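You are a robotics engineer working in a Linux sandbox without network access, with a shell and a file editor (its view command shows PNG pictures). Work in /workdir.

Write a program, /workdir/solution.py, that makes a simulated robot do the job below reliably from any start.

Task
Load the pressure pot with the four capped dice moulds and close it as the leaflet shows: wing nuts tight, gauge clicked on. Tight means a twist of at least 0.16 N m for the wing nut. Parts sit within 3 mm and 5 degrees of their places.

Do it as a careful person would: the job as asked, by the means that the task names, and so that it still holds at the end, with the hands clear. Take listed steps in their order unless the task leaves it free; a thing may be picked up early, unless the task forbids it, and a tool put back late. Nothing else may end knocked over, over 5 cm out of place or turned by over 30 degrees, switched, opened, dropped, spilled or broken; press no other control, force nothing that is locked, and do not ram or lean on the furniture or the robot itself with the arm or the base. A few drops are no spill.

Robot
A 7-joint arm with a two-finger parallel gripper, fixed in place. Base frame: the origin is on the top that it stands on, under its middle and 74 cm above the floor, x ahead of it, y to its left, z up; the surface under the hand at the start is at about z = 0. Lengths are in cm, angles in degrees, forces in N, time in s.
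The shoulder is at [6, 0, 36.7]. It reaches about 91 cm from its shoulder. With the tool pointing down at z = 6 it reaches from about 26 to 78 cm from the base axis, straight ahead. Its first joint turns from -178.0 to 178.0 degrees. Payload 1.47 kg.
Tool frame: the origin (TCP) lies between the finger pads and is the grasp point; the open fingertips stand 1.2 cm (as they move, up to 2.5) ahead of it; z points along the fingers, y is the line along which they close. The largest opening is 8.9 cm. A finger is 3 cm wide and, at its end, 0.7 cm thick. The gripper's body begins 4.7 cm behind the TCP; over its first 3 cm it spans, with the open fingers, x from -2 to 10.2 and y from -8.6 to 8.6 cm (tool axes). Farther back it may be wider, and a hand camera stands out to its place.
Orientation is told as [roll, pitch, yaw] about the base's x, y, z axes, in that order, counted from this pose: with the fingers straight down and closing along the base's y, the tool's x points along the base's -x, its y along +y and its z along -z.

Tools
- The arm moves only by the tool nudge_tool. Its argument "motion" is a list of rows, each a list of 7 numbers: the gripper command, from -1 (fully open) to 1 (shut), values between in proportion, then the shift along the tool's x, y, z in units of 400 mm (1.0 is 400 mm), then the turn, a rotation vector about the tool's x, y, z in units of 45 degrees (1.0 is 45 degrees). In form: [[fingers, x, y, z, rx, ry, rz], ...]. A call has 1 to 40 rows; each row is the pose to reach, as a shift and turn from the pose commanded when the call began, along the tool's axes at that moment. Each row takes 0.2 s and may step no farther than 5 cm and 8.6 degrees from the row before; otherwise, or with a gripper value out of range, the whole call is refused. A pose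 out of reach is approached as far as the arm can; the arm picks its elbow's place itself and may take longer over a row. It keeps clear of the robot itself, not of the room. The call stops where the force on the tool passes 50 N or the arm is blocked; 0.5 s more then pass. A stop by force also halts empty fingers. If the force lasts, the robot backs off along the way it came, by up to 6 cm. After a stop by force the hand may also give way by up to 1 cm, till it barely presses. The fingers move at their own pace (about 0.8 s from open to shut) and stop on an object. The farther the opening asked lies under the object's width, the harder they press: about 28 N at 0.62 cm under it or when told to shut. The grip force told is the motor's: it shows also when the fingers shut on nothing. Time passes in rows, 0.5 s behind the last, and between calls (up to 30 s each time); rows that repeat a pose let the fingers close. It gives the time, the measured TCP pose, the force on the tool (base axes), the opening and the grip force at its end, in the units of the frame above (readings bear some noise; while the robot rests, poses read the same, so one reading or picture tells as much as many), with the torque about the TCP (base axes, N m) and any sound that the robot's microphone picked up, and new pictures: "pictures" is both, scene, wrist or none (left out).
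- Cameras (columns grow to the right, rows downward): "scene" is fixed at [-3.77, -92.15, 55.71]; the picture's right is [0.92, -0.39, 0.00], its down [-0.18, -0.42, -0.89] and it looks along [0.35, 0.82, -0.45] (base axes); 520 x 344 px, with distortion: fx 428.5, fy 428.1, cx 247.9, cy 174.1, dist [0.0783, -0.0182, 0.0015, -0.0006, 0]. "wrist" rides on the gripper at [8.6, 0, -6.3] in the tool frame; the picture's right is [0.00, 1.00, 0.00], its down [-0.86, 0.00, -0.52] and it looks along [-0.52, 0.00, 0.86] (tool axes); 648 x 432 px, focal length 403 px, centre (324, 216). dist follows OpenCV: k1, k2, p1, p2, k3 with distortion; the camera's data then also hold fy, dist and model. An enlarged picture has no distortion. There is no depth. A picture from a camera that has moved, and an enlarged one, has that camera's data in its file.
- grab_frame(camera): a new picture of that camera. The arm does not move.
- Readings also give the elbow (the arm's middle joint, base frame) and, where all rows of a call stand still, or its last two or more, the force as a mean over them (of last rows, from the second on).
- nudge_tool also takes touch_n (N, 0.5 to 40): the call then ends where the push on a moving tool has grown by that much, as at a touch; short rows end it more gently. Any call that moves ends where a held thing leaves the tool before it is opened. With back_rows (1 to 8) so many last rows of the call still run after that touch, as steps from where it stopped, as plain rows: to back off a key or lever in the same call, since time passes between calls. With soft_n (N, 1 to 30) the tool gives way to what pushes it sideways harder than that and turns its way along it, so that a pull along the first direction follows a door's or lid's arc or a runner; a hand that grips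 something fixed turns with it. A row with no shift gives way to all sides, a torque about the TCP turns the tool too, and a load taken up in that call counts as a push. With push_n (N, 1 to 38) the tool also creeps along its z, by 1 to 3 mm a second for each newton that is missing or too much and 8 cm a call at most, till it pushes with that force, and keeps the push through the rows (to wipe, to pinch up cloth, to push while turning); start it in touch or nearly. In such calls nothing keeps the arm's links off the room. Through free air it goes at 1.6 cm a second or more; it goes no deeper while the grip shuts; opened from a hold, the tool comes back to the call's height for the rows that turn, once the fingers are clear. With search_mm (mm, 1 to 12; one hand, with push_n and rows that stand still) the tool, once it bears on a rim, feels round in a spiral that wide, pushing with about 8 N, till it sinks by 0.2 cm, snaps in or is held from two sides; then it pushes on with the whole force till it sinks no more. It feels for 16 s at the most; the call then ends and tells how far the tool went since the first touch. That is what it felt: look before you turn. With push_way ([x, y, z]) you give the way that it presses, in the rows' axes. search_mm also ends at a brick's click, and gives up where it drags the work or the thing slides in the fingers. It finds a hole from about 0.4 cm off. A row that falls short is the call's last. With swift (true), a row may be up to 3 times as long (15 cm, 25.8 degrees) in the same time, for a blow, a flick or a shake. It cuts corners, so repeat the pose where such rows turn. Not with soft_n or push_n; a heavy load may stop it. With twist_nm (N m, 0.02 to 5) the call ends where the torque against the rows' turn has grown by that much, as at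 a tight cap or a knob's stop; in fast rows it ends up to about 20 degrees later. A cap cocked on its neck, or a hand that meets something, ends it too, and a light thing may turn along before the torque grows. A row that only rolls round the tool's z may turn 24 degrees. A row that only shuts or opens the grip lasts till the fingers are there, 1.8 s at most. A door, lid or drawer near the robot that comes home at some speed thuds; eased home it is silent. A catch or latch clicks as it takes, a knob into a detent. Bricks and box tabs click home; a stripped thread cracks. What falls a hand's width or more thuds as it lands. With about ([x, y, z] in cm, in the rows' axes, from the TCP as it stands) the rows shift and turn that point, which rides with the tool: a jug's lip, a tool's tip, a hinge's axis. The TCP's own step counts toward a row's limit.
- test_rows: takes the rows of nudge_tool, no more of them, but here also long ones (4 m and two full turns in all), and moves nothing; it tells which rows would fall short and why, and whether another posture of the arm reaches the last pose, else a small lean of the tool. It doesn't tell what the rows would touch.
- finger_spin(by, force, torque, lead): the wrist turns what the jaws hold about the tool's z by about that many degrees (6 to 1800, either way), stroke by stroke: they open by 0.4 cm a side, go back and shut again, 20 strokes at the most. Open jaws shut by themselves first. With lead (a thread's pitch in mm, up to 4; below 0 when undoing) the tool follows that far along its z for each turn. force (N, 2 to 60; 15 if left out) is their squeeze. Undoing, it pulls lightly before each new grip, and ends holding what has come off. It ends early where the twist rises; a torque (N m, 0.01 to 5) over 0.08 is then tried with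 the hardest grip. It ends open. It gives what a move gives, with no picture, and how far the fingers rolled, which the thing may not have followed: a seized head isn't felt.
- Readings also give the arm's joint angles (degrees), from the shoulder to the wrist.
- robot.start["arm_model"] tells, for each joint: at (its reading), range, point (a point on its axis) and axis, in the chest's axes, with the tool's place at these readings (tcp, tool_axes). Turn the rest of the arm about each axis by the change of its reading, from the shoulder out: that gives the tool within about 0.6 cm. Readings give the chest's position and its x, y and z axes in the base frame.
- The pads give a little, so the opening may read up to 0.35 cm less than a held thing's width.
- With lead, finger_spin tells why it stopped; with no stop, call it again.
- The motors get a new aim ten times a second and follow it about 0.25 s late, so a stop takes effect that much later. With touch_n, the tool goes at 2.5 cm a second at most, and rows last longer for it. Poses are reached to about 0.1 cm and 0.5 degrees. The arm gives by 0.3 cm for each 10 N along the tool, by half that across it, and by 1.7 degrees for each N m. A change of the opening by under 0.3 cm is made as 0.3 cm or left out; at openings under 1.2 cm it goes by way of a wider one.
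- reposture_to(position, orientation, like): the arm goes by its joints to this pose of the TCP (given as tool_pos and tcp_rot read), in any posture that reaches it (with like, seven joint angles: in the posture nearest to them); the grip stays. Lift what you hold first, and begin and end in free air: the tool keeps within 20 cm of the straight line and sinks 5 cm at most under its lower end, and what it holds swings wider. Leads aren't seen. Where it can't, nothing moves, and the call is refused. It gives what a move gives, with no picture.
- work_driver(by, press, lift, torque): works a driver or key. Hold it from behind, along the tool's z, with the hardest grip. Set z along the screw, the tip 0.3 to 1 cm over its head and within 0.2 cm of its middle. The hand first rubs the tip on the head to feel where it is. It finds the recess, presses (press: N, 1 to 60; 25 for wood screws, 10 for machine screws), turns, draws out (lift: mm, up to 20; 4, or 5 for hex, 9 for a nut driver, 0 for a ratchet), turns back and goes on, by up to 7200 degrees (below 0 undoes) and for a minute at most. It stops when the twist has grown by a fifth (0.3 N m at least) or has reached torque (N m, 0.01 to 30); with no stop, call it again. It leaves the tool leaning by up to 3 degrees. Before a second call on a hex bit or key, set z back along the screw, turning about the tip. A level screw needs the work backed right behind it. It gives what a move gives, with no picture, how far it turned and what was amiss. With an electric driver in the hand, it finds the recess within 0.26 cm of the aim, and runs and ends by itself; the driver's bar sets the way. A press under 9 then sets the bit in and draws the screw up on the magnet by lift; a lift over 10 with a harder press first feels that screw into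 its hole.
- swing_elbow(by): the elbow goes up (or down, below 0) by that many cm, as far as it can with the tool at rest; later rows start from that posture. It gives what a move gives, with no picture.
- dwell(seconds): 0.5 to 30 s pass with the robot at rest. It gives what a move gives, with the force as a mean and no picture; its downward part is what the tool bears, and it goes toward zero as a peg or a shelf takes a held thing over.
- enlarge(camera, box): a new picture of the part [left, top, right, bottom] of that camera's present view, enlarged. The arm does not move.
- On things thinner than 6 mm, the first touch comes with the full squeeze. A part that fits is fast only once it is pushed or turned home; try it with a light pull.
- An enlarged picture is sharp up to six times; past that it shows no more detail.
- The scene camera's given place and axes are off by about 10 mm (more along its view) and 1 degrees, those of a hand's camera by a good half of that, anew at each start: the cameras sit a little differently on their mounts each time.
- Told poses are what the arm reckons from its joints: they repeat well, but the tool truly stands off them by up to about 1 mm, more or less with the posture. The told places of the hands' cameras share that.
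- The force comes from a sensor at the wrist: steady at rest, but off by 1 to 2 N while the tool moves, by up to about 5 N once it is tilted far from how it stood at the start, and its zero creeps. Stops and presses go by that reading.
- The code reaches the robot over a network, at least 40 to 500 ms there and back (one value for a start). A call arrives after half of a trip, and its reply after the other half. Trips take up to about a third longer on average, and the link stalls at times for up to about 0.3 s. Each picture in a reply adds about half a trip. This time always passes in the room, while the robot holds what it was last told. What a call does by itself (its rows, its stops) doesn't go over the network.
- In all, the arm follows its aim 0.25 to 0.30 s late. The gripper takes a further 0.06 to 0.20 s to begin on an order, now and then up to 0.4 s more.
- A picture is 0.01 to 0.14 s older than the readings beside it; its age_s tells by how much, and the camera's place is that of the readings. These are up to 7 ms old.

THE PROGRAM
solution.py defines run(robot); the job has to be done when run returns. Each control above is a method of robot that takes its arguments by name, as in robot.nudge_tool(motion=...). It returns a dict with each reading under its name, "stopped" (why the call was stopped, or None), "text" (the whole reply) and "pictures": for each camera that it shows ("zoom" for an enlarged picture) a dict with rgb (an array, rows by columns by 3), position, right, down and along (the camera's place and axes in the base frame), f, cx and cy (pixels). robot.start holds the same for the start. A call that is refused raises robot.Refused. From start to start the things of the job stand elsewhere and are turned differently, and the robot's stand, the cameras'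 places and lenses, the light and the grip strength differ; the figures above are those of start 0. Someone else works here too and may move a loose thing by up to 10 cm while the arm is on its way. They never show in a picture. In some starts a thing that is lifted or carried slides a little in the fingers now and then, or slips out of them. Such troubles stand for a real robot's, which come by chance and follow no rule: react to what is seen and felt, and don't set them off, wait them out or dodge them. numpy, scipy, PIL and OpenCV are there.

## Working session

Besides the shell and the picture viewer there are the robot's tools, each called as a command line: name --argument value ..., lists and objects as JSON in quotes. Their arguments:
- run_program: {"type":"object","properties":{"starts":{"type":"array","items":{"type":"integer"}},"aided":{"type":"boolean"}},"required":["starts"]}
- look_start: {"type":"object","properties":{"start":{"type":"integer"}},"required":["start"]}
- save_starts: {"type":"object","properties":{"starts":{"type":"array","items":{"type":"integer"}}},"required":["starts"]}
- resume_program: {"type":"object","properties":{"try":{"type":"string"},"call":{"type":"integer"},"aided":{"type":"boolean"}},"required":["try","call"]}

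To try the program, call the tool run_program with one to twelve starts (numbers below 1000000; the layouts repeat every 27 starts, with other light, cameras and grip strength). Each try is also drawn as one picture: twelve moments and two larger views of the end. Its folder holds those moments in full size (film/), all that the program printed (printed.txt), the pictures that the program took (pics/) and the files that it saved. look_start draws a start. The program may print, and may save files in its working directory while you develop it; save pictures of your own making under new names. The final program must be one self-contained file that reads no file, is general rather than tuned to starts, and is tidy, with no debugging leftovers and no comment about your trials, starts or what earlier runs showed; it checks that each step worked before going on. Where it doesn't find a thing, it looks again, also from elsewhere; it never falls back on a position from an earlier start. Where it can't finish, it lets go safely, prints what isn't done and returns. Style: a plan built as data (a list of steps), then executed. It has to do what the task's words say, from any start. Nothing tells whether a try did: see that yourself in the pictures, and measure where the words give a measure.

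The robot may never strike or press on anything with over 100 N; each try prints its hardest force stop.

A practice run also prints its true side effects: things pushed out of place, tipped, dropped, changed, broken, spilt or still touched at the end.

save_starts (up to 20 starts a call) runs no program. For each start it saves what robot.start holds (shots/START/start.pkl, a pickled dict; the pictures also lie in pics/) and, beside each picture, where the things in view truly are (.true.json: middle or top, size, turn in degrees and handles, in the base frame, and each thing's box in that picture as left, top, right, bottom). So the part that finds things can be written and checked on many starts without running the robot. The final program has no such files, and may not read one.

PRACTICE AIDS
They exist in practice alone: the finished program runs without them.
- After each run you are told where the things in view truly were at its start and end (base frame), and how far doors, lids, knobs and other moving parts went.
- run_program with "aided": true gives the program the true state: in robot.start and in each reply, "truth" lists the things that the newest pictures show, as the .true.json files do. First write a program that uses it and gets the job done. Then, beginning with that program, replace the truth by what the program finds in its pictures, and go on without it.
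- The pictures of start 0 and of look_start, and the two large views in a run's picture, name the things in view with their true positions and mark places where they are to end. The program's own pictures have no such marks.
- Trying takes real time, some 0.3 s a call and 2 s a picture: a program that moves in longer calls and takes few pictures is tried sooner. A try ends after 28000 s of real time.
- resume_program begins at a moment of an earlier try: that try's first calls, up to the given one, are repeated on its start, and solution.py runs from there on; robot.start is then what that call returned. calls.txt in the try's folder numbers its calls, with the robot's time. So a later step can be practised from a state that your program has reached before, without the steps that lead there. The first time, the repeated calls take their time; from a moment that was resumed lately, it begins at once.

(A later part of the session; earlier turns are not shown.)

run_program --starts '[69,80,89,74,56,79,92,71,86,61,54,85]'

```text
start 69: the program ran to its end; ended at 2538 s after 1407 calls; force stops 0; side effects: none; picture: runs/037_start69/film.png
truly, at the start (base frame, cm): mould carrier middle [22.5, 11.0, 4.2], turned -90.0 degrees; dice mould middle [18.5, 29.5, 2.5], turned 90.0 degrees; mould cap middle [33.6, 28.6, 1.9], turned -1.0 degrees; dice mould middle [18.5, 22.1, 2.5], turned 90.0 degrees; mould cap middle [37.5, 22.1, 1.9], turned 90.0 degrees; dice mould middle [28.2, 26.2, 2.5], turned -86.0 degrees; mould cap middle [45.8, 35.0, 1.4], turned -77.0 degrees; dice mould middle [36.1, 35.7, 2.0], turned 99.0 degrees; mould cap middle [39.6, 4.4, 1.9], turned -25.0 degrees; pot cover middle [43.3, -47.5, 3.5], turned 90.0 degrees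; wing nut middle [10.2, -29.8, 0.7], turned 98.0 degrees; wing nut middle [24.5, -25.3, 2.1], turned -96.0 degrees; wing nut middle [10.8, -22.6, 0.8], turned -85.0 degrees; wing nut middle [13.6, -50.9, 2.1], turned -144.0 degrees; pressure gauge middle [32.3, -25.2, 2.9], turned 157.0 degrees; pot leaflet middle [59.1, -9.6, 13.3], turned -89.0 degrees
truly, at the end (base frame, cm): pot cover middle [26.5, -9.9, 11.3], turned -91.0 degrees; wing nut middle [20.0, -16.1, 10.5], turned 39.0 degrees; wing nut middle [20.1, -3.4, 10.5], turned -62.0 degrees; wing nut middle [32.9, -3.5, 10.5], turned 37.0 degrees; wing nut middle [32.7, -16.3, 10.5], turned -26.0 degrees; pressure gauge middle [26.5, -9.9, 14.3], turned -88.0 degrees; pressure pot middle [26.4, -9.8, 6.0], turned -91.0 degrees; blue carrying board middle [30.0, -9.9, 0.5], turned -90.0 degrees; pot leaflet middle [59.1, -9.6, 13.3], turned -89.0 degrees
mould 1: the jaws did not close on it
wing nut 3: it has slipped out of the fingers
The pot is loaded and closed.

start 80: the program ran to its end; ended at 2552 s after 1627 calls; force stops 0; side effects: none; picture: runs/037_start80/film.png
truly, at the start (base frame, cm): mould carrier middle [22.5, 41.0, 4.2], turned -90.0 degrees; dice mould middle [18.5, 59.5, 2.5], turned 90.0 degrees; mould cap middle [36.9, 61.8, 1.9], turned 96.0 degrees; dice mould middle [18.5, 52.1, 2.5], turned 90.0 degrees; mould cap middle [35.5, 53.8, 1.9], turned -73.0 degrees; dice mould middle [26.0, 59.5, 2.5], turned 90.0 degrees; mould cap middle [46.7, 51.5, 1.9], turned 80.0 degrees; dice mould middle [32.1, 68.8, 1.5], turned 172.0 degrees; mould cap middle [44.8, 40.4, 1.9], turned 59.0 degrees; pot cover middle [41.2, -18.2, 3.5], turned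 -109.0 degrees; wing nut middle [16.7, 6.2, 2.1], turned -106.0 degrees; wing nut middle [23.4, -25.9, 0.7], turned 15.0 degrees; pressure gauge middle [41.6, 27.6, 2.9], turned -2.0 degrees; pot leaflet middle [59.1, 19.8, 13.3], turned -88.0 degrees; pressure pot middle [26.5, 20.0, 6.0], turned -90.0 degrees; blue carrying board middle [30.0, 20.0, 0.5], turned -90.0 degrees
truly, at the end (base frame, cm): pot cover middle [26.6, 19.9, 11.3], turned -90.0 degrees; wing nut middle [20.2, 26.3, 10.5], turned 116.0 degrees; wing nut middle [32.9, 26.3, 10.5], turned 96.0 degrees; wing nut middle [32.9, 13.6, 10.5], turned 177.0 degrees; wing nut middle [20.2, 13.6, 10.5], turned -63.0 degrees; pressure gauge middle [26.6, 19.9, 14.3], turned -90.0 degrees; pressure pot middle [26.5, 20.0, 6.0], turned -90.0 degrees; blue carrying board middle [30.0, 20.0, 0.5], turned -90.0 degrees; pot leaflet middle [59.1, 19.8, 13.3], turned -88.0 degrees
carrier: the jaws did not close on it
cap 2: it does not go in
cover: the fingers do not get round it
wing nut 1: there is no way to it
wing nut 2: there is no way to it
wing nut 2: the jaws did not close on it
gauge: it has not snapped in
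The pot is loaded and closed.

start 89: the program ran to its end; ended at 2694 s after 1499 calls; force stops 0; side effects: none; picture: runs/037_start89/film.png
truly, at the start (base frame, cm): mould carrier middle [37.8, 6.0, 4.2], turned -135.0 degrees; dice mould middle [48.1, 21.9, 2.5], turned 45.0 degrees; mould cap middle [63.8, 14.7, 1.1], turned -77.0 degrees; dice mould middle [42.9, 16.7, 2.5], turned 45.0 degrees; mould cap middle [56.3, 3.2, 1.9], turned 45.0 degrees; dice mould middle [53.4, 16.6, 2.5], turned 45.0 degrees; mould cap middle [64.6, -0.8, 1.9], turned 23.0 degrees; dice mould middle [48.2, 11.4, 2.5], turned 45.0 degrees; mould cap middle [44.1, -6.4, 1.9], turned 170.0 degrees; pot cover middle [11.9, -34.1, 3.5], turned 135.0 degrees; wing nut middle [-6.7, -22.2, 1.1], turned -44.0 degrees; wing nut middle [-13.6, -27.7, 1.1], turned -127.0 degrees; wing nut middle [0.2, -22.1, 2.1], turned 5.0 degrees; wing nut middle [-7.6, -36.2, 2.1], turned -144.0 degrees; pressure gauge middle [37.2, -22.8, 2.9], turned 112.0 degrees; teal t-shirt middle [76.0, 32.6, 4.6], its own corners (two of the hem, then the upper outer ends) [[78.3, 34.2, 4.6], [68.7, 38.5, 0.1], [76.7, 35.6, 0.1], [72.8, 19.0, 0.1]], the middle of its top edge [73.2, 31.4, 0.7], 12% lying open
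truly, at the end (base frame, cm): pot cover middle [25.8, -11.6, 11.3], turned -135.0 degrees; wing nut middle [25.9, -20.6, 10.5], turned -94.0 degrees; wing nut middle [16.9, -11.6, 10.5], turned 110.0 degrees; pressure gauge middle [37.2, -22.8, 2.9], turned 112.0 degrees; pressure pot middle [25.9, -11.6, 6.0], turned -135.0 degrees; blue carrying board middle [28.3, -14.1, 0.5], turned -135.0 degrees; pot leaflet middle [47.5, -36.1, 13.3], turned -134.0 degrees
wing nut 1: it is no longer where it was
wing nut 3: it has slipped out of the fingers
wing nut 4: the jaws did not close on the nut
wing nut 4: there is no way to grasp it
wing nut 4: there is no way to grasp it
wing nut 4: there is no way to grasp it
wing nut 4: there is no way to grasp it
wing nut 4: there is no way to grasp it
wing nut 4: there is no way to grasp it
wing nut 4: there is no way to grasp it
wing nut 4: there is no way to grasp it
wing nut 4: there is no way to grasp it
wing nut 4: there is no way to grasp it
wing nut 4: there is no way to grasp it
wing nut 4: there is no way to grasp it
wing nut 4: there is no way to grasp it
wing nut 4: there is no way to grasp it
wing nut 4: there is no way to grasp it
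Not done: wing nut 4, gauge.

start 74: the program ran to its end; ended at 2356 s after 1253 calls; force stops 0; side effects: none; picture: runs/037_start74/film.png
truly, at the start (base frame, cm): mould carrier middle [22.5, 21.0, 4.2], turned -90.0 degrees; dice mould middle [18.5, 39.5, 2.5], turned 90.0 degrees; mould cap middle [38.4, 41.1, 1.9], turned 173.0 degrees; dice mould middle [18.5, 32.1, 2.5], turned 90.0 degrees; mould cap middle [38.6, 27.0, 1.9], turned 161.0 degrees; dice mould middle [32.0, 32.2, 2.5], turned 91.0 degrees; mould cap middle [47.9, 33.7, 1.5], turned -41.0 degrees; dice mould middle [26.0, 32.1, 2.5], turned 90.0 degrees; pot cover middle [39.4, -39.2, 3.5], turned -122.0 degrees; wing nut middle [18.9, -15.8, 2.1], turned -71.0 degrees; wing nut middle [12.0, -14.7, 1.6], turned -173.0 degrees; wing nut middle [9.9, -33.1, 0.7], turned -101.0 degrees; wing nut middle [10.9, -43.8, 0.8], turned -90.0 degrees; pressure gauge middle [32.0, -20.0, 2.9], turned -35.0 degrees; pot leaflet middle [59.9, -2.0, 13.3], turned -91.0 degrees; pressure pot middle [26.5, 0.0, 6.0], turned -90.0 degrees
truly, at the end (base frame, cm): pot cover middle [26.6, 0.0, 11.3], turned -90.0 degrees; wing nut middle [32.9, -6.3, 10.5], turned -77.0 degrees; wing nut middle [32.9, 6.4, 10.5], turned 39.0 degrees; wing nut middle [20.2, -6.4, 10.5], turned -164.0 degrees; wing nut middle [20.2, 6.3, 10.5], turned 70.0 degrees; pressure gauge middle [26.6, 0.0, 14.3], turned -89.0 degrees; pressure pot middle [26.5, 0.0, 6.0], turned -90.0 degrees; blue carrying board middle [30.0, 0.0, 0.5], turned -90.0 degrees; pot leaflet middle [59.9, -2.0, 13.3], turned -91.0 degrees
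gauge: it has not snapped in
The pot is loaded and closed.

start 56: the program ran to its end; ended at 2439 s after 1244 calls; force stops 0; side effects: none; picture: runs/037_start56/film.png
truly, at the start (base frame, cm): mould carrier middle [22.5, 11.0, 4.2], turned -90.0 degrees; mould cap middle [34.0, 32.6, 1.9], turned -169.0 degrees; dice mould middle [18.5, 22.1, 2.5], turned 90.0 degrees; mould cap middle [34.7, 21.4, 1.9], turned 30.0 degrees; dice mould middle [38.5, 39.2, 1.5], turned 150.0 degrees; mould cap middle [45.4, 33.4, 1.9], turned 6.0 degrees; dice mould middle [26.0, 22.1, 2.5], turned 90.0 degrees; mould cap middle [44.8, -19.0, 1.9], turned 81.0 degrees; pot cover middle [39.6, -48.0, 3.5], turned -42.0 degrees; wing nut middle [11.3, -43.9, 1.1], turned -82.0 degrees; wing nut middle [9.3, -30.2, 1.1], turned 137.0 degrees; wing nut middle [15.0, -30.3, 2.1], turned -75.0 degrees; wing nut middle [19.3, -56.6, 0.7], turned -4.0 degrees; pressure gauge middle [43.7, -8.5, 2.9], turned 34.0 degrees; pot leaflet middle [59.1, -6.2, 13.3], turned -91.0 degrees; pressure pot middle [26.5, -10.0, 6.0], turned -90.0 degrees
truly, at the end (base frame, cm): pot cover middle [26.5, -10.0, 11.3], turned -90.0 degrees; wing nut middle [20.1, -3.6, 10.5], turned -61.0 degrees; wing nut middle [32.8, -3.6, 10.5], turned -15.0 degrees; wing nut middle [32.8, -16.3, 10.5], turned 67.0 degrees; wing nut middle [20.1, -16.3, 10.5], turned -138.0 degrees; pressure gauge middle [26.5, -10.0, 14.3], turned -89.0 degrees; pressure pot middle [26.5, -9.9, 6.0], turned -90.0 degrees; blue carrying board middle [30.0, -10.0, 0.5], turned -90.0 degrees; pot leaflet middle [59.1, -6.2, 13.3], turned -91.0 degrees
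cap 3: it is no longer where it was
The pot is loaded and closed.

start 79: the program ran to its end; ended at 2929 s after 1331 calls; force stops 0; side effects: none; picture: runs/037_start79/film.png
truly, at the start (base frame, cm): mould carrier middle [22.5, 11.0, 4.2], turned -90.0 degrees; dice mould middle [18.5, 29.5, 2.5], turned 90.0 degrees; mould cap middle [32.3, 35.5, 1.1], turned 136.0 degrees; dice mould middle [18.5, 22.1, 2.5], turned 90.0 degrees; mould cap middle [34.8, 15.2, 1.9], turned -89.0 degrees; dice mould middle [28.3, 26.3, 2.5], turned 12.0 degrees; mould cap middle [44.2, 28.0, 1.9], turned 93.0 degrees; dice mould middle [38.5, 20.9, 2.5], turned -80.0 degrees; mould cap middle [41.6, -15.0, 1.9], turned 15.0 degrees; pot cover middle [43.9, -45.3, 3.5], turned 169.0 degrees; wing nut middle [10.7, -48.3, 0.8], turned -95.0 degrees; wing nut middle [9.1, -33.8, 1.1], turned -22.0 degrees; wing nut middle [11.2, -38.8, 1.1], turned 172.0 degrees; wing nut middle [18.2, -50.5, 2.1], turned -30.0 degrees; pressure gauge middle [42.2, -7.2, 2.9], turned 61.0 degrees; pot leaflet middle [59.7, -6.2, 13.3], turned -89.0 degrees
truly, at the end (base frame, cm): pot cover middle [26.6, -10.0, 11.3], turned -90.0 degrees; wing nut middle [20.1, -3.6, 10.5], turned -57.0 degrees; wing nut middle [20.1, -16.3, 10.5], turned 38.0 degrees; wing nut middle [32.9, -3.6, 10.5], turned -98.0 degrees; wing nut middle [32.9, -16.3, 10.5], turned -103.0 degrees; pressure gauge middle [26.6, -10.0, 14.3], turned -89.0 degrees; pressure pot middle [26.5, -10.0, 6.0], turned -90.0 degrees; blue carrying board middle [30.0, -10.0, 0.5], turned -90.0 degrees; pot leaflet middle [59.7, -6.2, 13.3], turned -89.0 degrees
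carrier: the jaws did not close on it
mould 4: it does not sit in its place
cap 4: it has slipped out of the fingers
The pot is loaded and closed.

start 92: the program ran to its end; ended at 2239 s after 1316 calls; force stops 0; side effects: none; picture: runs/037_start92/film.png
truly, at the start (base frame, cm): mould carrier middle [22.5, 11.0, 4.2], turned -90.0 degrees; dice mould middle [18.5, 29.5, 2.5], turned 90.0 degrees; mould cap middle [33.5, 38.4, 0.9], turned -170.0 degrees; dice mould middle [18.5, 22.1, 2.5], turned 90.0 degrees; mould cap middle [37.5, 22.1, 1.9], turned 90.0 degrees; dice mould middle [38.9, 31.6, 2.5], turned 82.0 degrees; mould cap middle [44.4, 24.7, 1.9], turned 47.0 degrees; dice mould middle [30.2, 22.3, 2.5], turned -77.0 degrees; mould cap middle [43.9, 4.8, 1.9], turned 178.0 degrees; pot cover middle [35.0, -42.5, 3.5], turned -90.0 degrees; wing nut middle [9.1, -29.9, 1.1], turned 99.0 degrees; wing nut middle [8.9, -46.8, 1.1], turned -85.0 degrees; wing nut middle [19.0, -24.1, 2.1], turned 14.0 degrees; wing nut middle [12.7, -54.5, 1.5], turned -104.0 degrees; pressure gauge middle [41.6, -12.9, 2.9], turned -101.0 degrees; pressure pot middle [26.5, -10.0, 6.0], turned -90.0 degrees
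truly, at the end (base frame, cm): pot cover middle [26.6, -10.0, 11.3], turned -91.0 degrees; wing nut middle [33.0, -3.6, 10.5], turned 87.0 degrees; wing nut middle [20.1, -16.3, 10.5], turned 65.0 degrees; wing nut middle [32.9, -16.4, 10.5], turned -92.0 degrees; wing nut middle [20.2, -3.5, 10.5], turned 122.0 degrees; pressure gauge middle [26.6, -10.0, 14.3], turned -88.0 degrees; pressure pot middle [26.5, -10.0, 6.0], turned -90.0 degrees; blue carrying board middle [30.0, -10.0, 0.5], turned -90.0 degrees; pot leaflet middle [58.8, -10.2, 13.3], turned -89.0 degrees
mould 1: it has slipped out of the fingers
cap 2: it has slipped out of the fingers
cap 4: the jaws did not close on it
wing nut 4: it has slipped out of the fingers
The pot is loaded and closed.

start 71: the program ran to its end; ended at 2702 s after 1461 calls; force stops 0; side effects: none; picture: runs/037_start71/film.png
truly, at the start (base frame, cm): mould carrier middle [22.5, 11.0, 4.2], turned -90.0 degrees; dice mould middle [18.5, 29.5, 2.5], turned 90.0 degrees; mould cap middle [33.7, 29.4, 1.9], turned 40.0 degrees; dice mould middle [18.5, 22.1, 2.5], turned 90.0 degrees; mould cap middle [37.5, 22.1, 1.9], turned 90.0 degrees; dice mould middle [32.1, 39.5, 1.5], turned 43.0 degrees; mould cap middle [46.5, 15.8, 1.9], turned 173.0 degrees; dice mould middle [26.0, 22.1, 2.5], turned 90.0 degrees; mould cap middle [40.2, -3.1, 1.9], turned -93.0 degrees; pot cover middle [37.3, -48.9, 3.5], turned 30.0 degrees; wing nut middle [11.4, -36.2, 1.1], turned -86.0 degrees; wing nut middle [11.5, -46.2, 1.2], turned 2.0 degrees; wing nut middle [12.0, -51.0, 1.5], turned 167.0 degrees; pressure gauge middle [33.9, -24.1, 2.9], turned 4.0 degrees; pressure pot middle [26.5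, -10.0, 6.0], turned -90.0 degrees; blue carrying board middle [30.0, -10.0, 0.5], turned -90.0 degrees
truly, at the end (base frame, cm): pot cover middle [26.5, -10.0, 11.3], turned -90.0 degrees; wing nut middle [20.2, -16.3, 10.5], turned -144.0 degrees; wing nut middle [32.9, -16.3, 10.5], turned 132.0 degrees; wing nut middle [20.1, -3.6, 10.5], turned -55.0 degrees; wing nut middle [32.9, -3.6, 10.5], turned -171.0 degrees; pressure gauge middle [26.5, -10.0, 14.3], turned -92.0 degrees; pressure pot middle [26.5, -9.9, 6.0], turned -90.0 degrees; blue carrying board middle [30.0, -10.0, 0.5], turned -90.0 degrees; pot leaflet middle [59.2, -11.0, 13.3], turned -92.0 degrees
mould 1: the jaws did not close on it
mould 2: the fingers do not get round it
cover: the fingers do not get round it
wing nut 1: it has slipped out of the fingers
wing nut 3: it has slipped out of the fingers
The pot is loaded and closed.

start 86: the program ran to its end; ended at 2039 s after 1137 calls; force stops 0; side effects: none; picture: runs/037_start86/film.png
truly, at the start (base frame, cm): mould carrier middle [22.5, 31.0, 4.2], turned -90.0 degrees; dice mould middle [18.5, 49.5, 2.5], turned 90.0 degrees; mould cap middle [33.3, 51.4, 1.9], turned -86.0 degrees; dice mould middle [18.5, 42.1, 2.5], turned 90.0 degrees; mould cap middle [38.2, 37.6, 1.9], turned 148.0 degrees; dice mould middle [26.0, 49.5, 2.5], turned 90.0 degrees; mould cap middle [45.8, 35.4, 1.9], turned -79.0 degrees; dice mould middle [26.0, 42.1, 2.5], turned 90.0 degrees; mould cap middle [33.7, 28.9, 1.9], turned 164.0 degrees; pot cover middle [35.0, -22.5, 3.5], turned -90.0 degrees; pressure gauge middle [42.6, 4.5, 2.9], turned -160.0 degrees; pot leaflet middle [58.5, 10.0, 13.3],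 turned -90.0 degrees; pressure pot middle [26.5, 10.0, 6.0], turned -90.0 degrees; blue carrying board middle [30.0, 10.0, 0.5], turned -90.0 degrees
truly, at the end (base frame, cm): pot cover middle [26.6, 10.0, 11.3], turned -90.0 degrees; wing nut middle [32.9, 3.6, 10.5], turned -123.0 degrees; wing nut middle [32.9, 16.4, 10.5], turned 59.0 degrees; wing nut middle [20.2, 3.6, 10.5], turned 144.0 degrees; wing nut middle [20.2, 16.3, 10.5], turned -19.0 degrees; pressure gauge middle [26.6, 10.0, 14.3], turned -88.0 degrees; pressure pot middle [26.5, 10.0, 6.0], turned -90.0 degrees; blue carrying board middle [30.0, 10.0, 0.5], turned -90.0 degrees; pot leaflet middle [58.5, 10.0, 13.3], turned -90.0 degrees
cover: it has slipped out of the fingers
wing nut 1: it is no longer where it was
The pot is loaded and closed.

start 61: the program ran to its end; ended at 2198 s after 1279 calls; force stops 0; side effects: none; picture: runs/037_start61/film.png
truly, at the start (base frame, cm): mould carrier middle [22.5, 21.0, 4.2], turned -90.0 degrees; dice mould middle [18.5, 39.5, 2.5], turned 90.0 degrees; mould cap middle [35.7, 33.8, 1.9], turned -170.0 degrees; dice mould middle [18.5, 32.1, 2.5], turned 90.0 degrees; mould cap middle [32.1, 39.5, 1.9], turned 87.0 degrees; dice mould middle [35.5, 48.5, 1.5], turned -35.0 degrees; mould cap middle [46.8, 39.2, 1.9], turned -112.0 degrees; dice mould middle [26.9, 33.4, 2.5], turned 176.0 degrees; mould cap middle [41.9, 11.0, 1.9], turned 138.0 degrees; pot cover middle [36.4, -40.9, 3.5], turned 96.0 degrees; wing nut middle [23.7, -18.9, 2.1], turned 57.0 degrees; wing nut middle [37.9, -25.2, 2.1], turned 163.0 degrees; pressure gauge middle [35.1, -16.4, 2.9], turned 52.0 degrees; pot leaflet middle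 [58.5, -1.7, 13.3], turned -90.0 degrees; pressure pot middle [26.5, 0.0, 6.0], turned -90.0 degrees; blue carrying board middle [30.0, 0.0, 0.5], turned -90.0 degrees
truly, at the end (base frame, cm): pot cover middle [26.6, 0.1, 11.3], turned -90.0 degrees; wing nut middle [20.2, 6.4, 10.5], turned -112.0 degrees; wing nut middle [20.2, -6.4, 10.5], turned 22.0 degrees; wing nut middle [32.9, 6.4, 10.5], turned -94.0 degrees; wing nut middle [32.9, -6.3, 10.5], turned 85.0 degrees; pressure gauge middle [26.6, 0.1, 14.3], turned -90.0 degrees; pressure pot middle [26.6, 0.0, 6.0], turned -90.0 degrees; blue carrying board middle [30.0, 0.0, 0.5], turned -90.0 degrees; pot leaflet middle [58.5, -1.7, 13.3], turned -90.0 degrees
mould 4: the fingers do not get round it
The pot is loaded and closed.

start 54: the program ran to its end; ended at 2311 s after 1176 calls; force stops 0; side effects: none; picture: runs/037_start54/film.png
truly, at the start (base frame, cm): mould carrier middle [22.5, 21.0, 4.2], turned -90.0 degrees; dice mould middle [18.5, 39.5, 2.5], turned 90.0 degrees; mould cap middle [37.5, 39.5, 1.9], turned 90.0 degrees; dice mould middle [18.5, 32.1, 2.5], turned 90.0 degrees; mould cap middle [33.7, 46.9, 0.9], turned 66.0 degrees; dice mould middle [26.0, 39.5, 2.5], turned 90.0 degrees; mould cap middle [44.7, 34.1, 1.9], turned -40.0 degrees; dice mould middle [28.2, 33.4, 2.5], turned 135.0 degrees; mould cap middle [41.1, 2.6, 1.9], turned -138.0 degrees; pot cover middle [42.8, -37.9, 3.5], turned 91.0 degrees; wing nut middle [9.1, -14.2, 1.1], turned 66.0 degrees; wing nut middle [24.7, -34.6, 2.1], turned -49.0 degrees; wing nut middle [8.3, -26.2, 1.1], turned 103.0 degrees; wing nut middle [20.4, -42.9, 2.1], turned -58.0 degrees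; pressure gauge middle [33.6, -17.0, 2.9], turned 106.0 degrees; pressure pot middle [26.5, 0.0, 6.0], turned -90.0 degrees
truly, at the end (base frame, cm): pot cover middle [26.5, -0.1, 11.3], turned -90.0 degrees; wing nut middle [32.9, 6.3, 10.5], turned 63.0 degrees; wing nut middle [20.2, 6.4, 10.5], turned -109.0 degrees; wing nut middle [20.1, -6.3, 10.5], turned -157.0 degrees; wing nut middle [32.9, -6.4, 10.5], turned 103.0 degrees; pressure gauge middle [26.5, -0.1, 14.3], turned -91.0 degrees; pressure pot middle [26.5, 0.0, 6.0], turned -90.0 degrees; blue carrying board middle [30.0, 0.0, 0.5], turned -90.0 degrees; pot leaflet middle [59.4, 3.4, 13.3], turned -89.0 degrees
gauge: it has not snapped in
The pot is loaded and closed.

start 85: the program ran to its end; ended at 2708 s after 1372 calls; force stops 0; side effects: none; picture: runs/037_start85/film.png
truly, at the start (base frame, cm): mould carrier middle [22.5, 11.0, 4.2], turned -90.0 degrees; dice mould middle [18.5, 29.5, 2.5], turned 90.0 degrees; mould cap middle [34.4, 26.8, 1.9], turned 126.0 degrees; dice mould middle [18.5, 22.1, 2.5], turned 90.0 degrees; mould cap middle [33.1, 36.5, 0.9], turned 91.0 degrees; dice mould middle [26.0, 29.5, 2.5], turned 90.0 degrees; mould cap middle [40.6, 34.8, 1.5], turned 41.0 degrees; dice mould middle [26.0, 22.1, 2.5], turned 90.0 degrees; mould cap middle [41.6, -16.2, 1.9], turned -30.0 degrees; pot cover middle [39.4, -49.4, 3.5], turned 16.0 degrees; wing nut middle [22.2, -31.4, 2.1], turned -158.0 degrees; wing nut middle [9.4, -46.5, 1.1], turned -110.0 degrees; wing nut middle [15.0, -41.2, 2.1], turned -57.0 degrees; wing nut middle [22.4, -50.2, 2.1], turned -84.0 degrees; pressure gauge middle [42.2, -0.9, 2.9], turned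 -112.0 degrees; pressure pot middle [26.5, -10.0, 6.0], turned -90.0 degrees
truly, at the end (base frame, cm): pot cover middle [26.5, -9.9, 11.3], turned -90.0 degrees; wing nut middle [47.8, -20.4, 0.9], turned -168.0 degrees; wing nut middle [32.9, -3.6, 10.5], turned 170.0 degrees; wing nut middle [32.9, -16.3, 10.5], turned 176.0 degrees; wing nut middle [20.2, -3.6, 10.5], turned -61.0 degrees; pressure gauge middle [42.2, -0.9, 2.9], turned -112.0 degrees; pot leaflet middle [59.2, -11.2, 13.3], turned -88.0 degrees; blue carrying board middle [30.0, -10.0, 0.5], turned -90.0 degrees; pressure pot middle [26.5, -9.9, 6.0], turned -90.0 degrees
wing nut 2: it has slipped out of the fingers
wing nut 4: there is no way to grasp it
wing nut 4: there is no way to grasp it
wing nut 4: there is no way to grasp it
wing nut 4: there is no way to grasp it
wing nut 4: there is no way to grasp it
wing nut 4: there is no way to grasp it
wing nut 4: there is no way to grasp it
wing nut 4: there is no way to grasp it
wing nut 4: there is no way to grasp it
wing nut 4: there is no way to grasp it
wing nut 4: there is no way to grasp it
wing nut 4: there is no way to grasp it
wing nut 4: there is no way to grasp it
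wing nut 4: there is no way to grasp it
wing nut 4: there is no way to grasp it
wing nut 4: there is no way to grasp it
Not done: wing nut 4, gauge.
```

```bash
cd /workdir; cat lg.sh sl.sh; grep -n "=====" runs/037_start89/log.txt | tail -5; awk '/===== wing nut 4/{f=1} f' runs/037_start89/log.txt | cut -c1-170 | head -70
```

```text
#!/bin/bash
# lg.sh RUN START FROM TO [width]: full log between calls
sed -E 's/^#([0-9]+) [0-9]+s /\1 /; s/ tilt 0 yawerr/ y/; s/-0\.00/0/g; s/0\.00/0/g; s/\b0\././g; s/; the commanded pose.*//' /workdir/runs/$1_start$2/log.txt | awk -v a=$3 -v b=$4 '$1>=a && $1<=b' | grep -vE "REFUSED|   from|STATE|force on the tool changed|the torque" | cut -c1-${5:-170}
#!/bin/bash
# sl.sh RUN START [from-pattern] [n]: short log
f=$(ls -d /workdir/runs/$1_start$2)/log.txt
grep -vE "  fits|stroke|REFUSED|STATE|   from|creep|STOPPED nudge_tool stopped in row [0-9]+: the torque|travel True" $f | sed -E 's/^#([0-9]+) [0-9]+s /\1 /; s/stopped in row.*//; s/ tilt 0 yawerr/ y/; s/-0\.00/0/g; s/0\.00/0/g; s/\b0\././g' | awk -v p="${3:-.}" 'f||$0~p{f=1;print}' | head -${4:-60} | cut -c1-${5:-170}
145:#573 1502s ===== cover
162:#622 1595s ===== wing nut 1
209:#766 2020s ===== wing nut 2
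241:#853 2328s ===== wing nut 3
282:#971 2684s ===== wing nut 4
#971 2684s ===== wing nut 4
#1009 2767s pot [25.84 -11.64 8.81] -134.81 0.75 moved [0.09 -0.01] -2.50 mount [-0.18 0.45 -0.46] [-0.28 -0.24 0.06]
#1019 2800s survey [('gau', 37, -23, 0.62), ('win', -1, -39, 0.54)]
#1027 2829s   fits [(0.69, 0.69, 1), (0.87, 0.67, 0)]
#1027 2829s inspect wing nut 2 [-1.31 -39.44 2.10] tilt 0.00 score 0.67
#1033 2844s hover [0.02 -0.02 -0.00] 0.77
#1039 2850s grip 1.67 20.10 [0.54 -0.39 0.74] [0.01 -0.05 -0.01]
#1040 2851s gripped [-0.05 -0.00 -0.02] [-0.03 2.03 0.29] 0.83
#1049 2886s   travel True 3 [40, 59, -115, 170, -120, -64, -40] [17, -12, 17]
#1052 2888s in hand [-0.00 0.01 0.04] [-0.01 -0.07 0.12] 0.86
#1053 2889s base [-0.00 0.05 -0.00] 0.58
#1059 2904s down [0.00 0.00] [-0.00 0.00 -0.01] [-0.58 1.01 3.54]
#1060 2909s stroke 0 180.10 [16.84 -11.62 12.92] [0.03 0.26 0.21] 0.03 1.67
#1062 2922s stroke 1 180.20 [16.84 -11.66 12.80] [-0.47 -0.54 0.31] 0.03 1.67
#1064 2930s pull True [0.00 0.00 0.00] [0.30 -0.40 0.80]
#1067 2943s stroke 2 180.40 [16.85 -11.66 12.81] [0.93 -1.34 -3.19] 0.02 1.67
#1069 2956s stroke 3 180.20 [16.85 -11.64 12.79] [0.43 -1.04 -2.89] 0.04 1.67
#1071 2967s stroke 4 180.40 [16.85 -11.66 12.80] [0.93 -3.84 -3.59] 0.02 1.67
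#1073 2981s stroke 5 180.20 [16.86 -11.60 12.67] [0.53 -1.34 -3.39] 0.03 1.67
#1075 2993s stroke 6 180.00 [16.84 -11.67 12.69] [-0.97 -1.94 -3.59] -0.01 1.67
#1077 3005s stroke 7 180.20 [16.87 -11.63 12.53] [-0.17 -2.24 -3.69] -0.01 1.60
#1079 3019s stroke 8 180.30 [16.88 -11.65 12.49] [0.03 -1.84 -3.59] -0.00 1.60
#1081 3031s stroke 9 180.60 [16.88 -11.63 12.44] [-0.17 -2.44 -3.19] 0.00 1.60
#1083 3044s stroke 10 180.10 [16.86 -11.64 12.40] [-0.47 -1.94 -3.29] -0.04 1.60
#1085 3057s stroke 11 180.20 [16.85 -11.65 12.32] [-0.07 -4.14 -3.59] 0.03 1.60
#1086 3059s STOPPED nudge_tool stopped in row 3: the arm was blocked (arm near the robot's body); the commanded pose is now the measured one
#1088 3061s TROUBLE wing nut 4 the jaws did not close on the nut
#1097 3085s pot [25.84 -11.60 8.81] -134.76 0.73 moved [0.01 0.04] 0.05 mount [-0.18 0.45 -0.46] [-0.28 -0.24 0.06]
#1108 3101s check wing nut 4 [-0.01 -0.04 0.06] [0.14 0.32 65.42] 0.78
#1108 3102s TROUBLE wing nut 4 there is no way to grasp it
#1114 3110s pot [25.81 -11.64 8.80] -134.83 0.70 moved [-0.03 -0.04] -0.07 mount [-0.18 0.45 -0.46] [-0.28 -0.24 0.06]
#1122 3126s check wing nut 4 [-0.03 -0.04 0.01] [0.25 -0.03 66.13] 0.76
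#1122 3126s TROUBLE wing nut 4 there is no way to grasp it
#1157 3188s pot [25.83 -11.63 8.80] -134.71 0.75 moved [0.03 0.03] -0.59 mount [-0.18 0.45 -0.46] [-0.28 -0.24 0.06]
#1164 3206s survey [('gau', 37, -23, 0.62)]
#1174 3227s check wing nut 4 [-0.05 -0.05 0.04] [0.02 0.34 65.38] 0.78
#1174 3227s TROUBLE wing nut 4 there is no way to grasp it
#1180 3236s pot [25.83 -11.62 8.80] -134.72 0.71 moved [-0.01 0.01] -0.01 mount [-0.18 0.45 -0.46] [-0.28 -0.24 0.06]
#1188 3248s check wing nut 4 [-0.02 -0.05 0.03] [0.24 -0.02 65.58] 0.77
#1188 3248s TROUBLE wing nut 4 there is no way to grasp it
#1195 3262s pot [25.82 -11.59 8.80] -134.75 0.74 moved [-0.00 0.03] -0.03 mount [-0.18 0.45 -0.46] [-0.28 -0.24 0.06]
#1203 3277s check wing nut 4 [-0.01 0.01 0.00] [0.25 -0.02 65.82] 0.77
#1203 3277s TROUBLE wing nut 4 there is no way to grasp it
#1210 3293s pot [25.82 -11.60 8.79] -134.67 0.75 moved [-0.00 -0.01] 0.08 mount [-0.18 0.45 -0.46] [-0.28 -0.24 0.06]
#1219 3314s check wing nut 4 [-0.03 -0.05 0.02] [-0.11 -0.07 65.47] 0.82
#1219 3314s TROUBLE wing nut 4 there is no way to grasp it
#1256 3373s pot [25.83 -11.65 8.79] -134.92 0.72 moved [0.03 -0.07] 2.73 mount [-0.18 0.45 -0.46] [-0.28 -0.24 0.06]
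#1266 3396s survey [('gau', 37, -23, 0.62)]
#1276 3415s check wing nut 4 [-0.02 -0.05 0.04] [-0.14 0.28 65.66] 0.79
#1276 3415s TROUBLE wing nut 4 there is no way to grasp it
#1282 3425s pot [25.82 -11.63 8.79] -134.82 0.71 moved [-0.01 0.02] 0.10 mount [-0.18 0.45 -0.46] [-0.28 -0.24 0.06]
#1289 3439s check wing nut 4 [-0.04 -0.03 0.01] [0.20 -0.02 66.06] 0.77
#1289 3439s TROUBLE wing nut 4 there is no way to grasp it
#1296 3454s pot [25.81 -11.60 8.79] -134.69 0.77 moved [-0.01 0.03] 0.13 mount [-0.18 0.45 -0.46] [-0.28 -0.24 0.06]
#1303 3469s check wing nut 4 [-0.03 -0.01 0.04] [0.03 -0.10 65.56] 0.78
#1303 3469s TROUBLE wing nut 4 there is no way to grasp it
#1311 3485s pot [25.82 -11.60 8.79] -134.62 0.76 moved [0.01 0.00] 0.06 mount [-0.18 0.45 -0.46] [-0.28 -0.24 0.06]
#1319 3502s check wing nut 4 [-0.03 -0.05 0.01] [-0.14 -0.07 65.43] 0.83
#1319 3502s TROUBLE wing nut 4 there is no way to grasp it
#1323 3506s REFUSED reposture_to it found no way there; nothing moved
#1323 3506s    from [-85.00 -32.00 -2.00 138.00 -48.00 33.00 -12.00] [3.04 -46.82 50.41] to [-87.00 -34.00 -10.00 131.00 -8.00 60.00 6.00] [-1.36 -39.38 47.72]
#1325 3507s REFUSED reposture_to it found no way there; nothing moved
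#1325 3507s    from [-84.00 -33.00 -8.00 134.00 -29.00 47.00 -2.00] [-1.55 -43.31 49.00] to [-87.00 -34.00 -10.00 131.00 -8.00 60.00 6.00] [-1.36 -39.38 47.72]
#1327 3508s REFUSED reposture_to it found no way there; nothing moved
#1327 3508s    from [-85.00 -34.00 -9.00 132.00 -19.00 53.00 2.00] [-2.01 -41.26 48.19] to [-87.00 -34.00 -10.00 131.00 -8.00 60.00 6.00] [-1.36 -39.38 47.72]
#1328 3508s REFUSED reposture_to it found no way there; nothing moved
#1328 3508s    from [-85.00 -34.00 -9.00 132.00 -19.00 53.00 2.00] [-2.01 -41.26 48.19] to [-87.00 -34.00 -9.00 132.00 -13.00 56.00 4.00] [-1.83 -40.35 47.87]
#1331 3510s REFUSED reposture_to it found no way there; nothing moved
#1331 3510s    from [-87.00 -33.00 -9.00 131.00 -13.00 56.00 4.00] [-1.92 -40.41 47.88] to [-87.00 -34.00 -10.00 131.00 -8.00 60.00 6.00] [-1.36 -39.38 47.72]
#1366 3553s pot [25.84 -11.64 8.78] -134.71 0.78 moved [0.01 0.03] -0.15 mount [-0.18 0.45 -0.46] [-0.28 -0.24 0.06]
```

```bash
cd /workdir && awk '/===== wing nut 2/{f=1} f' runs/037_start85/log.txt | cut -c1-190 | head -22; echo ...; awk '/===== wing nut 4/{f=1} f' runs/037_start85/log.txt | cut -c1-190 | head -24; grep -h -E "EXPERIMENT|retest" runs/037_*/log.txt | cut -c1-80 | head -70; grep -l EXCEPTION runs/037_*/log.txt
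```

```text
#689 1748s ===== wing nut 2
#697 1763s   fits [(0.75, 0.75, 1), (0.94, 0.74, 0)]
#697 1763s inspect wing nut 2 [22.26 -31.33 2.10] tilt 0.00 score 0.74
#703 1781s hover [0.02 -0.09 -0.00] 0.81
#709 1789s grip 1.68 22.20 [0.13 1.09 0.13] [0.02 0.04 0.06]
#710 1790s gripped [-0.03 -0.06 -0.01] [0.08 2.16 -0.39] 0.82
#717 1821s STOPPED reposture_to the held thing left the tool; the commanded pose is now the measured one
#717 1821s SOUND heard: thud
#717 1821s TROUBLE wing nut 2 it has slipped out of the fingers
#717 1821s SLIP at [42.59 -21.34 16.03] 26.99
#725 1836s pot [26.62 -9.83 8.82] -89.67 0.71 moved [0.01 0.03] 0.17 mount [0.17 -0.28 0.29] [0.71 0.38 0.14]
#734 1859s   fits [(0.13, 0.13, 8), (0.24, 0.17, 0), (0.21, 0.21, 122)]
#734 1859s inspect wing nut 2 [46.01 -20.41 2.10] tilt 0.00 score 0.17
#743 1883s   fits [(0.66, 0.66, 1), (0.78, 0.58, 0), (0.6, 0.6, 5), (0.64, 0.57, 0)]
#743 1883s inspect wing nut 2 [22.50 -50.17 2.10] tilt 0.00 score 0.58
#749 1897s hover [0.03 0.04 0.00] 0.79
#752 1902s grip 1.68 20.50 [-0.12 1.07 -0.33] [0.02 -0.04 -0.03]
#753 1903s gripped [-0.01 -0.09 -0.06] [0.05 2.00 -0.40] 0.83
#761 1946s REFUSED reposture_to it found no way there; nothing moved
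#761 1946s    from [14.00 7.00 -69.00 145.00 63.00 17.00 -104.00] [30.63 -37.95 19.29] to [32.00 -11.00 -64.00 152.00 90.00 -8.00 -124.00] [36.60 -28.41 20.80]
#766 1953s   travel True 3 [65, -41, -55, 169, 134, -48, -158] [20, -4, 17]
#769 1956s in hand [0.05 -0.00 0.06] [-0.01 -0.09 -0.05] 0.86
...
#911 2472s ===== wing nut 4
#916 2488s REFUSED reposture_to it found no way there; nothing moved
#916 2488s    from [-39.00 -10.00 -48.00 131.00 40.00 32.00 11.00] [12.87 -51.62 35.41] to [-87.00 -35.00 -15.00 129.00 -13.00 64.00 12.00] [-6.82 -37.15 48.64]
#918 2489s REFUSED reposture_to it found no way there; nothing moved
#918 2489s    from [-63.00 -23.00 -32.00 130.00 13.00 48.00 11.00] [5.40 -46.17 42.00] to [-87.00 -35.00 -15.00 129.00 -13.00 64.00 12.00] [-6.82 -37.15 48.64]
#920 2491s REFUSED reposture_to it found no way there; nothing moved
#920 2491s    from [-75.00 -29.00 -24.00 130.00 0.00 56.00 12.00] [-0.29 -42.27 45.10] to [-87.00 -35.00 -15.00 129.00 -13.00 64.00 12.00] [-6.82 -37.15 48.64]
#921 2491s REFUSED reposture_to it found no way there; nothing moved
#921 2491s    from [-75.00 -29.00 -24.00 130.00 0.00 56.00 12.00] [-0.29 -42.27 45.10] to [-81.00 -32.00 -19.00 129.00 -7.00 60.00 12.00] [-3.52 -39.85 46.77]
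#924 2493s REFUSED reposture_to it found no way there; nothing moved
#924 2493s    from [-87.00 -31.00 -15.00 129.00 -4.00 60.00 10.00] [-3.53 -39.79 46.75] to [-87.00 -35.00 -15.00 129.00 -13.00 64.00 12.00] [-6.82 -37.15 48.64]
#958 2554s pot [26.62 -9.80 8.81] -89.96 0.76 moved [0.03 -0.02] 0.12 mount [0.17 -0.28 0.29] [0.71 0.38 0.14]
#965 2590s survey [('gau', 42, -1, 0.64), ('win', 47, -20, 0.41), ('win', 13, -13, 0.41)]
#973 2635s   fits [(0.28, 0.28, 4), (0.33, 0.26, 0), (0.71, 0.71, 88), (0.72, 0.65, 90)]
#973 2635s inspect wing nut 2 [47.96 -20.33 0.84] tilt 90.00 score 0.65
#973 2660s TROUBLE wing nut 4 there is no way to grasp it
#982 2687s pot [26.66 -9.81 8.80] -90.14 0.70 moved [0.04 -0.00] -0.18 mount [0.17 -0.28 0.29] [0.71 0.38 0.14]
#992 2704s   fits [(0.15, 0.15, 14), (0.25, 0.18, 0), (0.25, 0.25, 43)]
#992 2704s inspect wing nut 2 [13.07 -11.10 2.10] tilt 0.00 score 0.18
#999 2719s   fits [(0.76, 0.76, 87), (0.77, 0.7, 90)]
#999 2719s inspect wing nut 2 [48.01 -20.33 0.84] tilt 90.00 score 0.70
#999 2726s TROUBLE wing nut 4 there is no way to grasp it
#1007 2746s pot [26.65 -9.83 8.80] -90.25 0.70 moved [-0.01 -0.02] -0.12 mount [0.17 -0.28 0.29] [0.71 0.38 0.14]
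#1015 2768s   fits [(0.74, 0.74, 88), (0.76, 0.69, 90)]
#981 2800s EXPERIMENT wing nut 1
#1001 2829s retest 1.40 0.06 1.66
#1002 2831s retest 2.80 0.06 1.66
#1003 2834s retest 4.30 0.07 1.66
#1004 2837s retest 5.60 0.05 1.66
#1005 2840s retest 7.30 0.02 1.66
#1006 2842s retest 8.80 0.04 1.66
#1007 2845s retest 10.50 0.01 1.66
#1008 2848s retest 11.70 0.01 1.66
#1009 2851s retest 13.30 0.01 1.63
#1010 2855s retest 15.00 -0.07 1.63
#1011 2858s retest 16.20 -0.01 1.63
#1012 2862s retest 18.10 -0.03 1.60
#1014 2865s EXPERIMENT wing nut 2
#1033 2905s retest 1.40 0.02 1.66
#1034 2908s retest 2.60 0.03 1.66
#1035 2911s retest 4.40 0.02 1.66
#1036 2914s retest 5.80 0.01 1.66
#1037 2917s retest 7.30 -0.01 1.66
#1038 2920s retest 9.00 -0.03 1.66
#1039 2923s retest 10.30 -0.03 1.66
#1040 2925s retest 11.70 -0.02 1.66
#1041 2928s retest 13.20 -0.11 1.63
#1042 2932s retest 14.90 -0.06 1.63
#1043 2935s retest 15.00 -0.07 1.63
#1044 2938s retest 15.00 -0.07 1.63
#1046 2941s EXPERIMENT wing nut 3
#1065 2971s retest 1.50 0.06 1.66
#1066 2973s retest 2.90 0.05 1.66
#1067 2976s retest 4.50 0.02 1.66
#1068 2979s retest 6.10 0.03 1.66
#1069 2981s retest 7.50 0.02 1.66
#1070 2984s retest 9.10 0.01 1.66
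#1071 2987s retest 10.40 -0.02 1.66
#1072 2990s retest 12.10 -0.05 1.63
#1073 2992s retest 13.40 -0.04 1.63
#1074 2995s retest 15.30 -0.07 1.63
#1075 2998s retest 16.60 -0.06 1.63
#1076 3000s retest 18.00 -0.06 1.60
#1113 2896s EXPERIMENT wing nut 1
#1135 2928s retest 1.50 0.12 1.68
#1136 2931s retest 2.90 0.10 1.68
#1137 2933s retest 4.50 0.10 1.68
#1138 2935s retest 6.10 0.09 1.68
#1139 2937s retest 7.70 0.06 1.68
#1140 2940s retest 9.00 0.07 1.68
#1141 2942s retest 10.60 0.07 1.68
#1142 2944s retest 12.30 0.05 1.64
#1143 2947s retest 13.50 0.04 1.64
#1144 2949s retest 15.30 -0.02 1.64
#1145 2953s retest 16.60 -0.01 1.64
#1146 2955s retest 17.90 -0.02 1.60
#1148 2959s EXPERIMENT wing nut 2
#1176 3001s retest 1.60 0.05 1.68
#1177 3003s retest 3.00 0.17 1.68
#1178 3005s retest 4.60 0.08 1.68
#1179 3007s retest 6.20 0.14 1.68
#1180 3009s retest 7.80 0.13 1.68
#1181 3012s retest 8.90 0.02 1.68
#1182 3014s retest 10.60 0.02 1.68
#1183 3017s retest 11.90 0.10 1.64
#1184 3019s retest 12.00 -0.05 1.64
#1185 3021s retest 12.00 0.02 1.64
#1186 3023s retest 12.00 0.07 1.64
#1187 3026s retest 12.00 -0.07 1.64
#1189 3029s EXPERIMENT wing nut 3
#1207 3059s retest 1.40 0.14 1.68
#1208 3061s retest 2.70 0.14 1.68
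#1209 3063s retest 4.20 0.11 1.68
#1210 3065s retest 5.70 0.13 1.68
```

```bash
cd /workdir && for d in $(grep -l EXPERIMENT runs/037_*/log.txt); do echo $d; grep -E "check wing|EXPERIMENT" $d | cut -c1-100; done; grep -h -B3 -A8 "creep" runs/037_start69/log.txt | cut -c1-140 | head -40
```

```text
runs/037_start54/log.txt
#678 1844s check wing nut 1 [-0.04 0.02 -0.08] [-0.19 0.97 12.23] 0.78
#766 2131s check wing nut 2 [-0.03 0.01 0.03] [-0.17 -0.08 -18.98] 0.81
#887 2511s check wing nut 3 [0.03 -0.03 -0.04] [-0.02 -0.01 -26.56] 0.78
#981 2800s check wing nut 4 [-0.02 -0.03 -0.05] [0.03 -0.26 -66.29] 0.80
#981 2800s EXPERIMENT wing nut 1
#988 2810s check wing nut 1 [-0.01 -0.04 -0.08] [-0.21 -0.13 12.92] 0.81
#1014 2865s EXPERIMENT wing nut 2
#1023 2885s check wing nut 2 [-0.02 -0.03 -0.00] [-0.12 -0.12 -18.62] 0.81
#1046 2941s EXPERIMENT wing nut 3
#1055 2955s check wing nut 3 [-0.02 -0.00 -0.09] [-0.02 0.85 -26.39] 0.79
runs/037_start61/log.txt
#778 1938s check wing nut 1 [-0.07 -0.00 0.05] [0.01 1.18 -6.58] 0.67
#868 2247s check wing nut 2 [-0.04 -0.01 0.01] [0.78 1.49 -22.33] 0.69
#987 2556s check wing nut 3 [0.03 -0.02 0.05] [-0.01 0.20 -4.74] 0.77
#1113 2896s check wing nut 4 [0.03 -0.02 0.03] [0.97 -0.10 110.85] 0.73
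#1113 2896s EXPERIMENT wing nut 1
#1120 2905s check wing nut 1 [-0.00 -0.05 0.09] [0.26 0.03 -5.10] 0.74
#1148 2959s EXPERIMENT wing nut 2
#1158 2977s check wing nut 2 [0.03 -0.07 0.04] [0.15 0.48 -21.89] 0.74
#1189 3029s EXPERIMENT wing nut 3
#1195 3038s check wing nut 3 [-0.03 -0.06 0.01] [0.11 0.37 -4.42] 0.76
runs/037_start71/log.txt
#890 2172s check wing nut 1 [0.10 0.01 -0.09] [-0.51 0.27 40.75] 0.79
#1014 2559s check wing nut 2 [0.08 0.12 -0.10] [-0.39 0.39 34.22] 0.78
#1159 2977s check wing nut 3 [0.18 0.16 -0.10] [0.93 -0.32 99.02] 0.75
#1273 3300s check wing nut 4 [0.02 0.05 -0.09] [0.80 1.69 -53.60] 0.78
#1273 3300s EXPERIMENT wing nut 1
#1280 3311s check wing nut 1 [0.05 0.02 -0.11] [-0.31 -0.01 41.21] 0.82
#1307 3365s EXPERIMENT wing nut 2
#1318 3384s check wing nut 2 [0.09 0.07 0.14] [0.38 -1.73 33.96] 0.72
#1346 3438s EXPERIMENT wing nut 3
#1353 3446s check wing nut 3 [0.09 0.03 -0.09] [-0.44 0.23 98.55] 0.75
#797 1969s stroke 11 180.40 [32.83 -16.49 12.36] [0.61 -1.06 -2.69] -0.00 1.60
#799 1979s STOPPED nudge_tool stopped in row 6: the torque grew by the amount asked; the commanded pose is now the measured one
#799 1979s stroke 12 101.00 [32.81 -16.46 12.32] [-0.09 -0.36 -3.29] -0.10 1.68
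#800 1981s   creep 0.07 1.68 151.50
#801 1987s STOPPED nudge_tool stopped in row 11: the torque grew by the amount asked; the commanded pose is now the measured one
#801 1987s   creep -0.02 1.60 132.80
#802 1990s   creep 0.66 1.68 131.00
#811 2008s pot [26.56 -10.04 8.81] -90.49 0.73 moved [-0.05 -0.02] -0.28 mount [-0.38 -0.13 -1.17] [-0.38 0.13 -0.07]
#818 2019s check wing nut 1 [0.01 0.02 -0.08] [-0.61 0.05 63.76] 0.76
#818 2019s STATE wingnut1 clock 1363.60
#818 2019s ===== wing nut 2
#826 2042s   fits [(0.68, 0.68, 2), (0.82, 0.62, 0)]
#826 2042s inspect wing nut 2 [24.51 -25.32 2.10] tilt 0.00 score 0.62
#831 2050s hover [0.03 -0.05 -0.00] 0.82
#834 2055s grip 1.68 21.40 [-0.03 -2.14 -1.08] [-0.02 -0.03 0.02]
--
#884 2276s stroke 11 180.60 [20.17 -3.53 12.34] [-2.26 0.71 -0.97] 0.04 1.60
#886 2290s STOPPED nudge_tool stopped in row 6: the torque grew by the amount asked; the commanded pose is now the measured one
#886 2290s stroke 12 93.60 [20.19 -3.53 12.26] [-0.36 5.11 -2.87] -0.17 1.68
#887 2292s   creep 0.05 1.68 -66.00
#888 2297s STOPPED nudge_tool stopped in row 8: the torque grew by the amount asked; the commanded pose is now the measured one
#888 2297s   creep -0.19 1.60 -77.00
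#889 2300s   creep 0.25 1.64 -79.20
#890 2303s   creep 0.29 1.64 -82.00
#891 2306s   creep 0.58 1.64 -85.00
#900 2320s pot [26.52 -9.87 8.81] -90.45 0.66 moved [-0.04 0.17] 0.04 mount [-0.38 -0.13 -1.17] [-0.38 0.13 -0.07]
#909 2344s check wing nut 2 [-0.03 0.04 -0.16] [-0.37 0.40 27.73] 0.78
#909 2344s STATE wingnut2 clock 1571.60
#909 2344s ===== wing nut 3
#917 2373s   fits [(0.24, 0.24, 13), (0.32, 0.25, 0), (0.72, 0.72, 120), (0.81, 0.61, 121)]
#917 2373s inspect wing nut 2 [10.20 -29.77 0.73] tilt 121.00 score 0.61
#917 2377s REGRASP 4.00 60.00 90.00
#923 2389s hover [-0.01 -0.03 -0.00] 0.80
--
#1158 3029s stroke 11 180.40 [32.84 -3.56 12.30] [-0.53 2.06 -3.28] 0.03 1.60
#1160 3041s STOPPED nudge_tool stopped in row 6: the torque grew by the amount asked; the commanded pose is now the measured one
#1160 3041s stroke 12 99.00 [32.84 -3.62 12.30] [1.57 0.16 -3.88] -0.11 1.68
#1161 3044s   creep 0.02 1.68 33.00
#1162 3050s STOPPED nudge_tool stopped in row 11: the torque grew by the amount asked; the commanded pose is now the measured one
#1162 3050s   creep 0.10 1.60 16.00
```

```bash
cd /workdir && ls runs/037_start85/film runs/037_start89/film; grep -n "SLIP at" runs/03[257]_*/log.txt | sed 's/runs.//; s/.log.txt:[0-9]*:/ /' | cut -c1-100 | wc -l;  grep -h -B1 "SLIP at" runs/03[257]_*/log.txt | grep -v "^--" | paste - - | sed -E 's/#[0-9]+ [0-9]+s//g; s/TROUBLE//; s/it has slipped out of the fingers//' | cut -c1-100
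```

```text
runs/037_start85/film:
00_0s.png
01_51s.png
02_164s.png
03_253s.png
04_395s.png
05_605s.png
06_931s.png
07_1149s.png
08_1421s.png
09_1750s.png
10_2394s.png
11_2708s.png

runs/037_start89/film:
00_0s.png
01_48s.png
02_161s.png
03_263s.png
04_401s.png
05_613s.png
06_937s.png
07_1157s.png
08_1435s.png
09_1773s.png
10_2423s.png
11_2694s.png
29
  wing nut 1 	 SLIP at [19.86 -39.20 15.03] 0.32
  carrier 	 SLIP at [22.54 11.04 9.27] 0.30
  wing nut 2 	 SLIP at [34.09 -16.42 24.90] 0.57
  wing nut 2 	 SLIP at [28.24 -25.80 9.94] 3.64
  wing nut 3 	 SLIP at [33.94 -20.42 7.06] 90.10
  wing nut 4 	 SLIP at [50.24 -19.85 13.45] 58.70
  mould 1 	 SLIP at [29.40 -2.95 6.71] 0.10
  cap 1 	 SLIP at [37.34 22.08 6.95] 0.14
  wing nut 3 	 SLIP at [16.25 -47.13 7.04] 0.10
  cap 4 	 SLIP at [50.74 22.12 14.16] 19.08
  cap 4 	 SLIP at [51.01 30.32 11.17] 0.67
  wing nut 2 	 SLIP at [10.18 -29.69 5.68] 121.00
  wing nut 2 	 SLIP at [7.63 -29.66 5.82] 121.40
  wing nut 4 	 SLIP at [15.73 -36.58 7.30] 0.36
  wing nut 2 	 SLIP at [17.72 -1.67 13.88] 0.93
  wing nut 3 	 SLIP at [26.67 -40.86 12.83] 86.73
  wing nut 3 	 SLIP at [31.57 -32.76 9.38] 143.30
  wing nut 3 	 SLIP at [40.74 11.92 15.16] 0.54
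  cover 	 SLIP at [38.32 -50.29 8.71] 0.30
  carrier 	 SLIP at [22.58 11.02 9.21] 0.45
  wing nut 3 	 SLIP at [24.12 -28.31 14.53] 0.64
  wing nut 1 	 SLIP at [16.51 -35.04 7.69] 1.13
  wing nut 3 	 SLIP at [16.08 -48.71 7.06] 0.32
  cap 4 	 SLIP at [38.16 0.11 14.32] 6.31
  wing nut 2 	 SLIP at [42.59 -21.34 16.03] 26.99
  cover 	 SLIP at [36.53 -13.72 15.60] 0.58
  mould 1 	 SLIP at [29.61 -13.12 7.99] 0.04
  cap 2 	 SLIP at [41.97 11.43 12.97] 0.10
  wing nut 4 	 SLIP at [17.23 -43.13 10.80] 23.29
```

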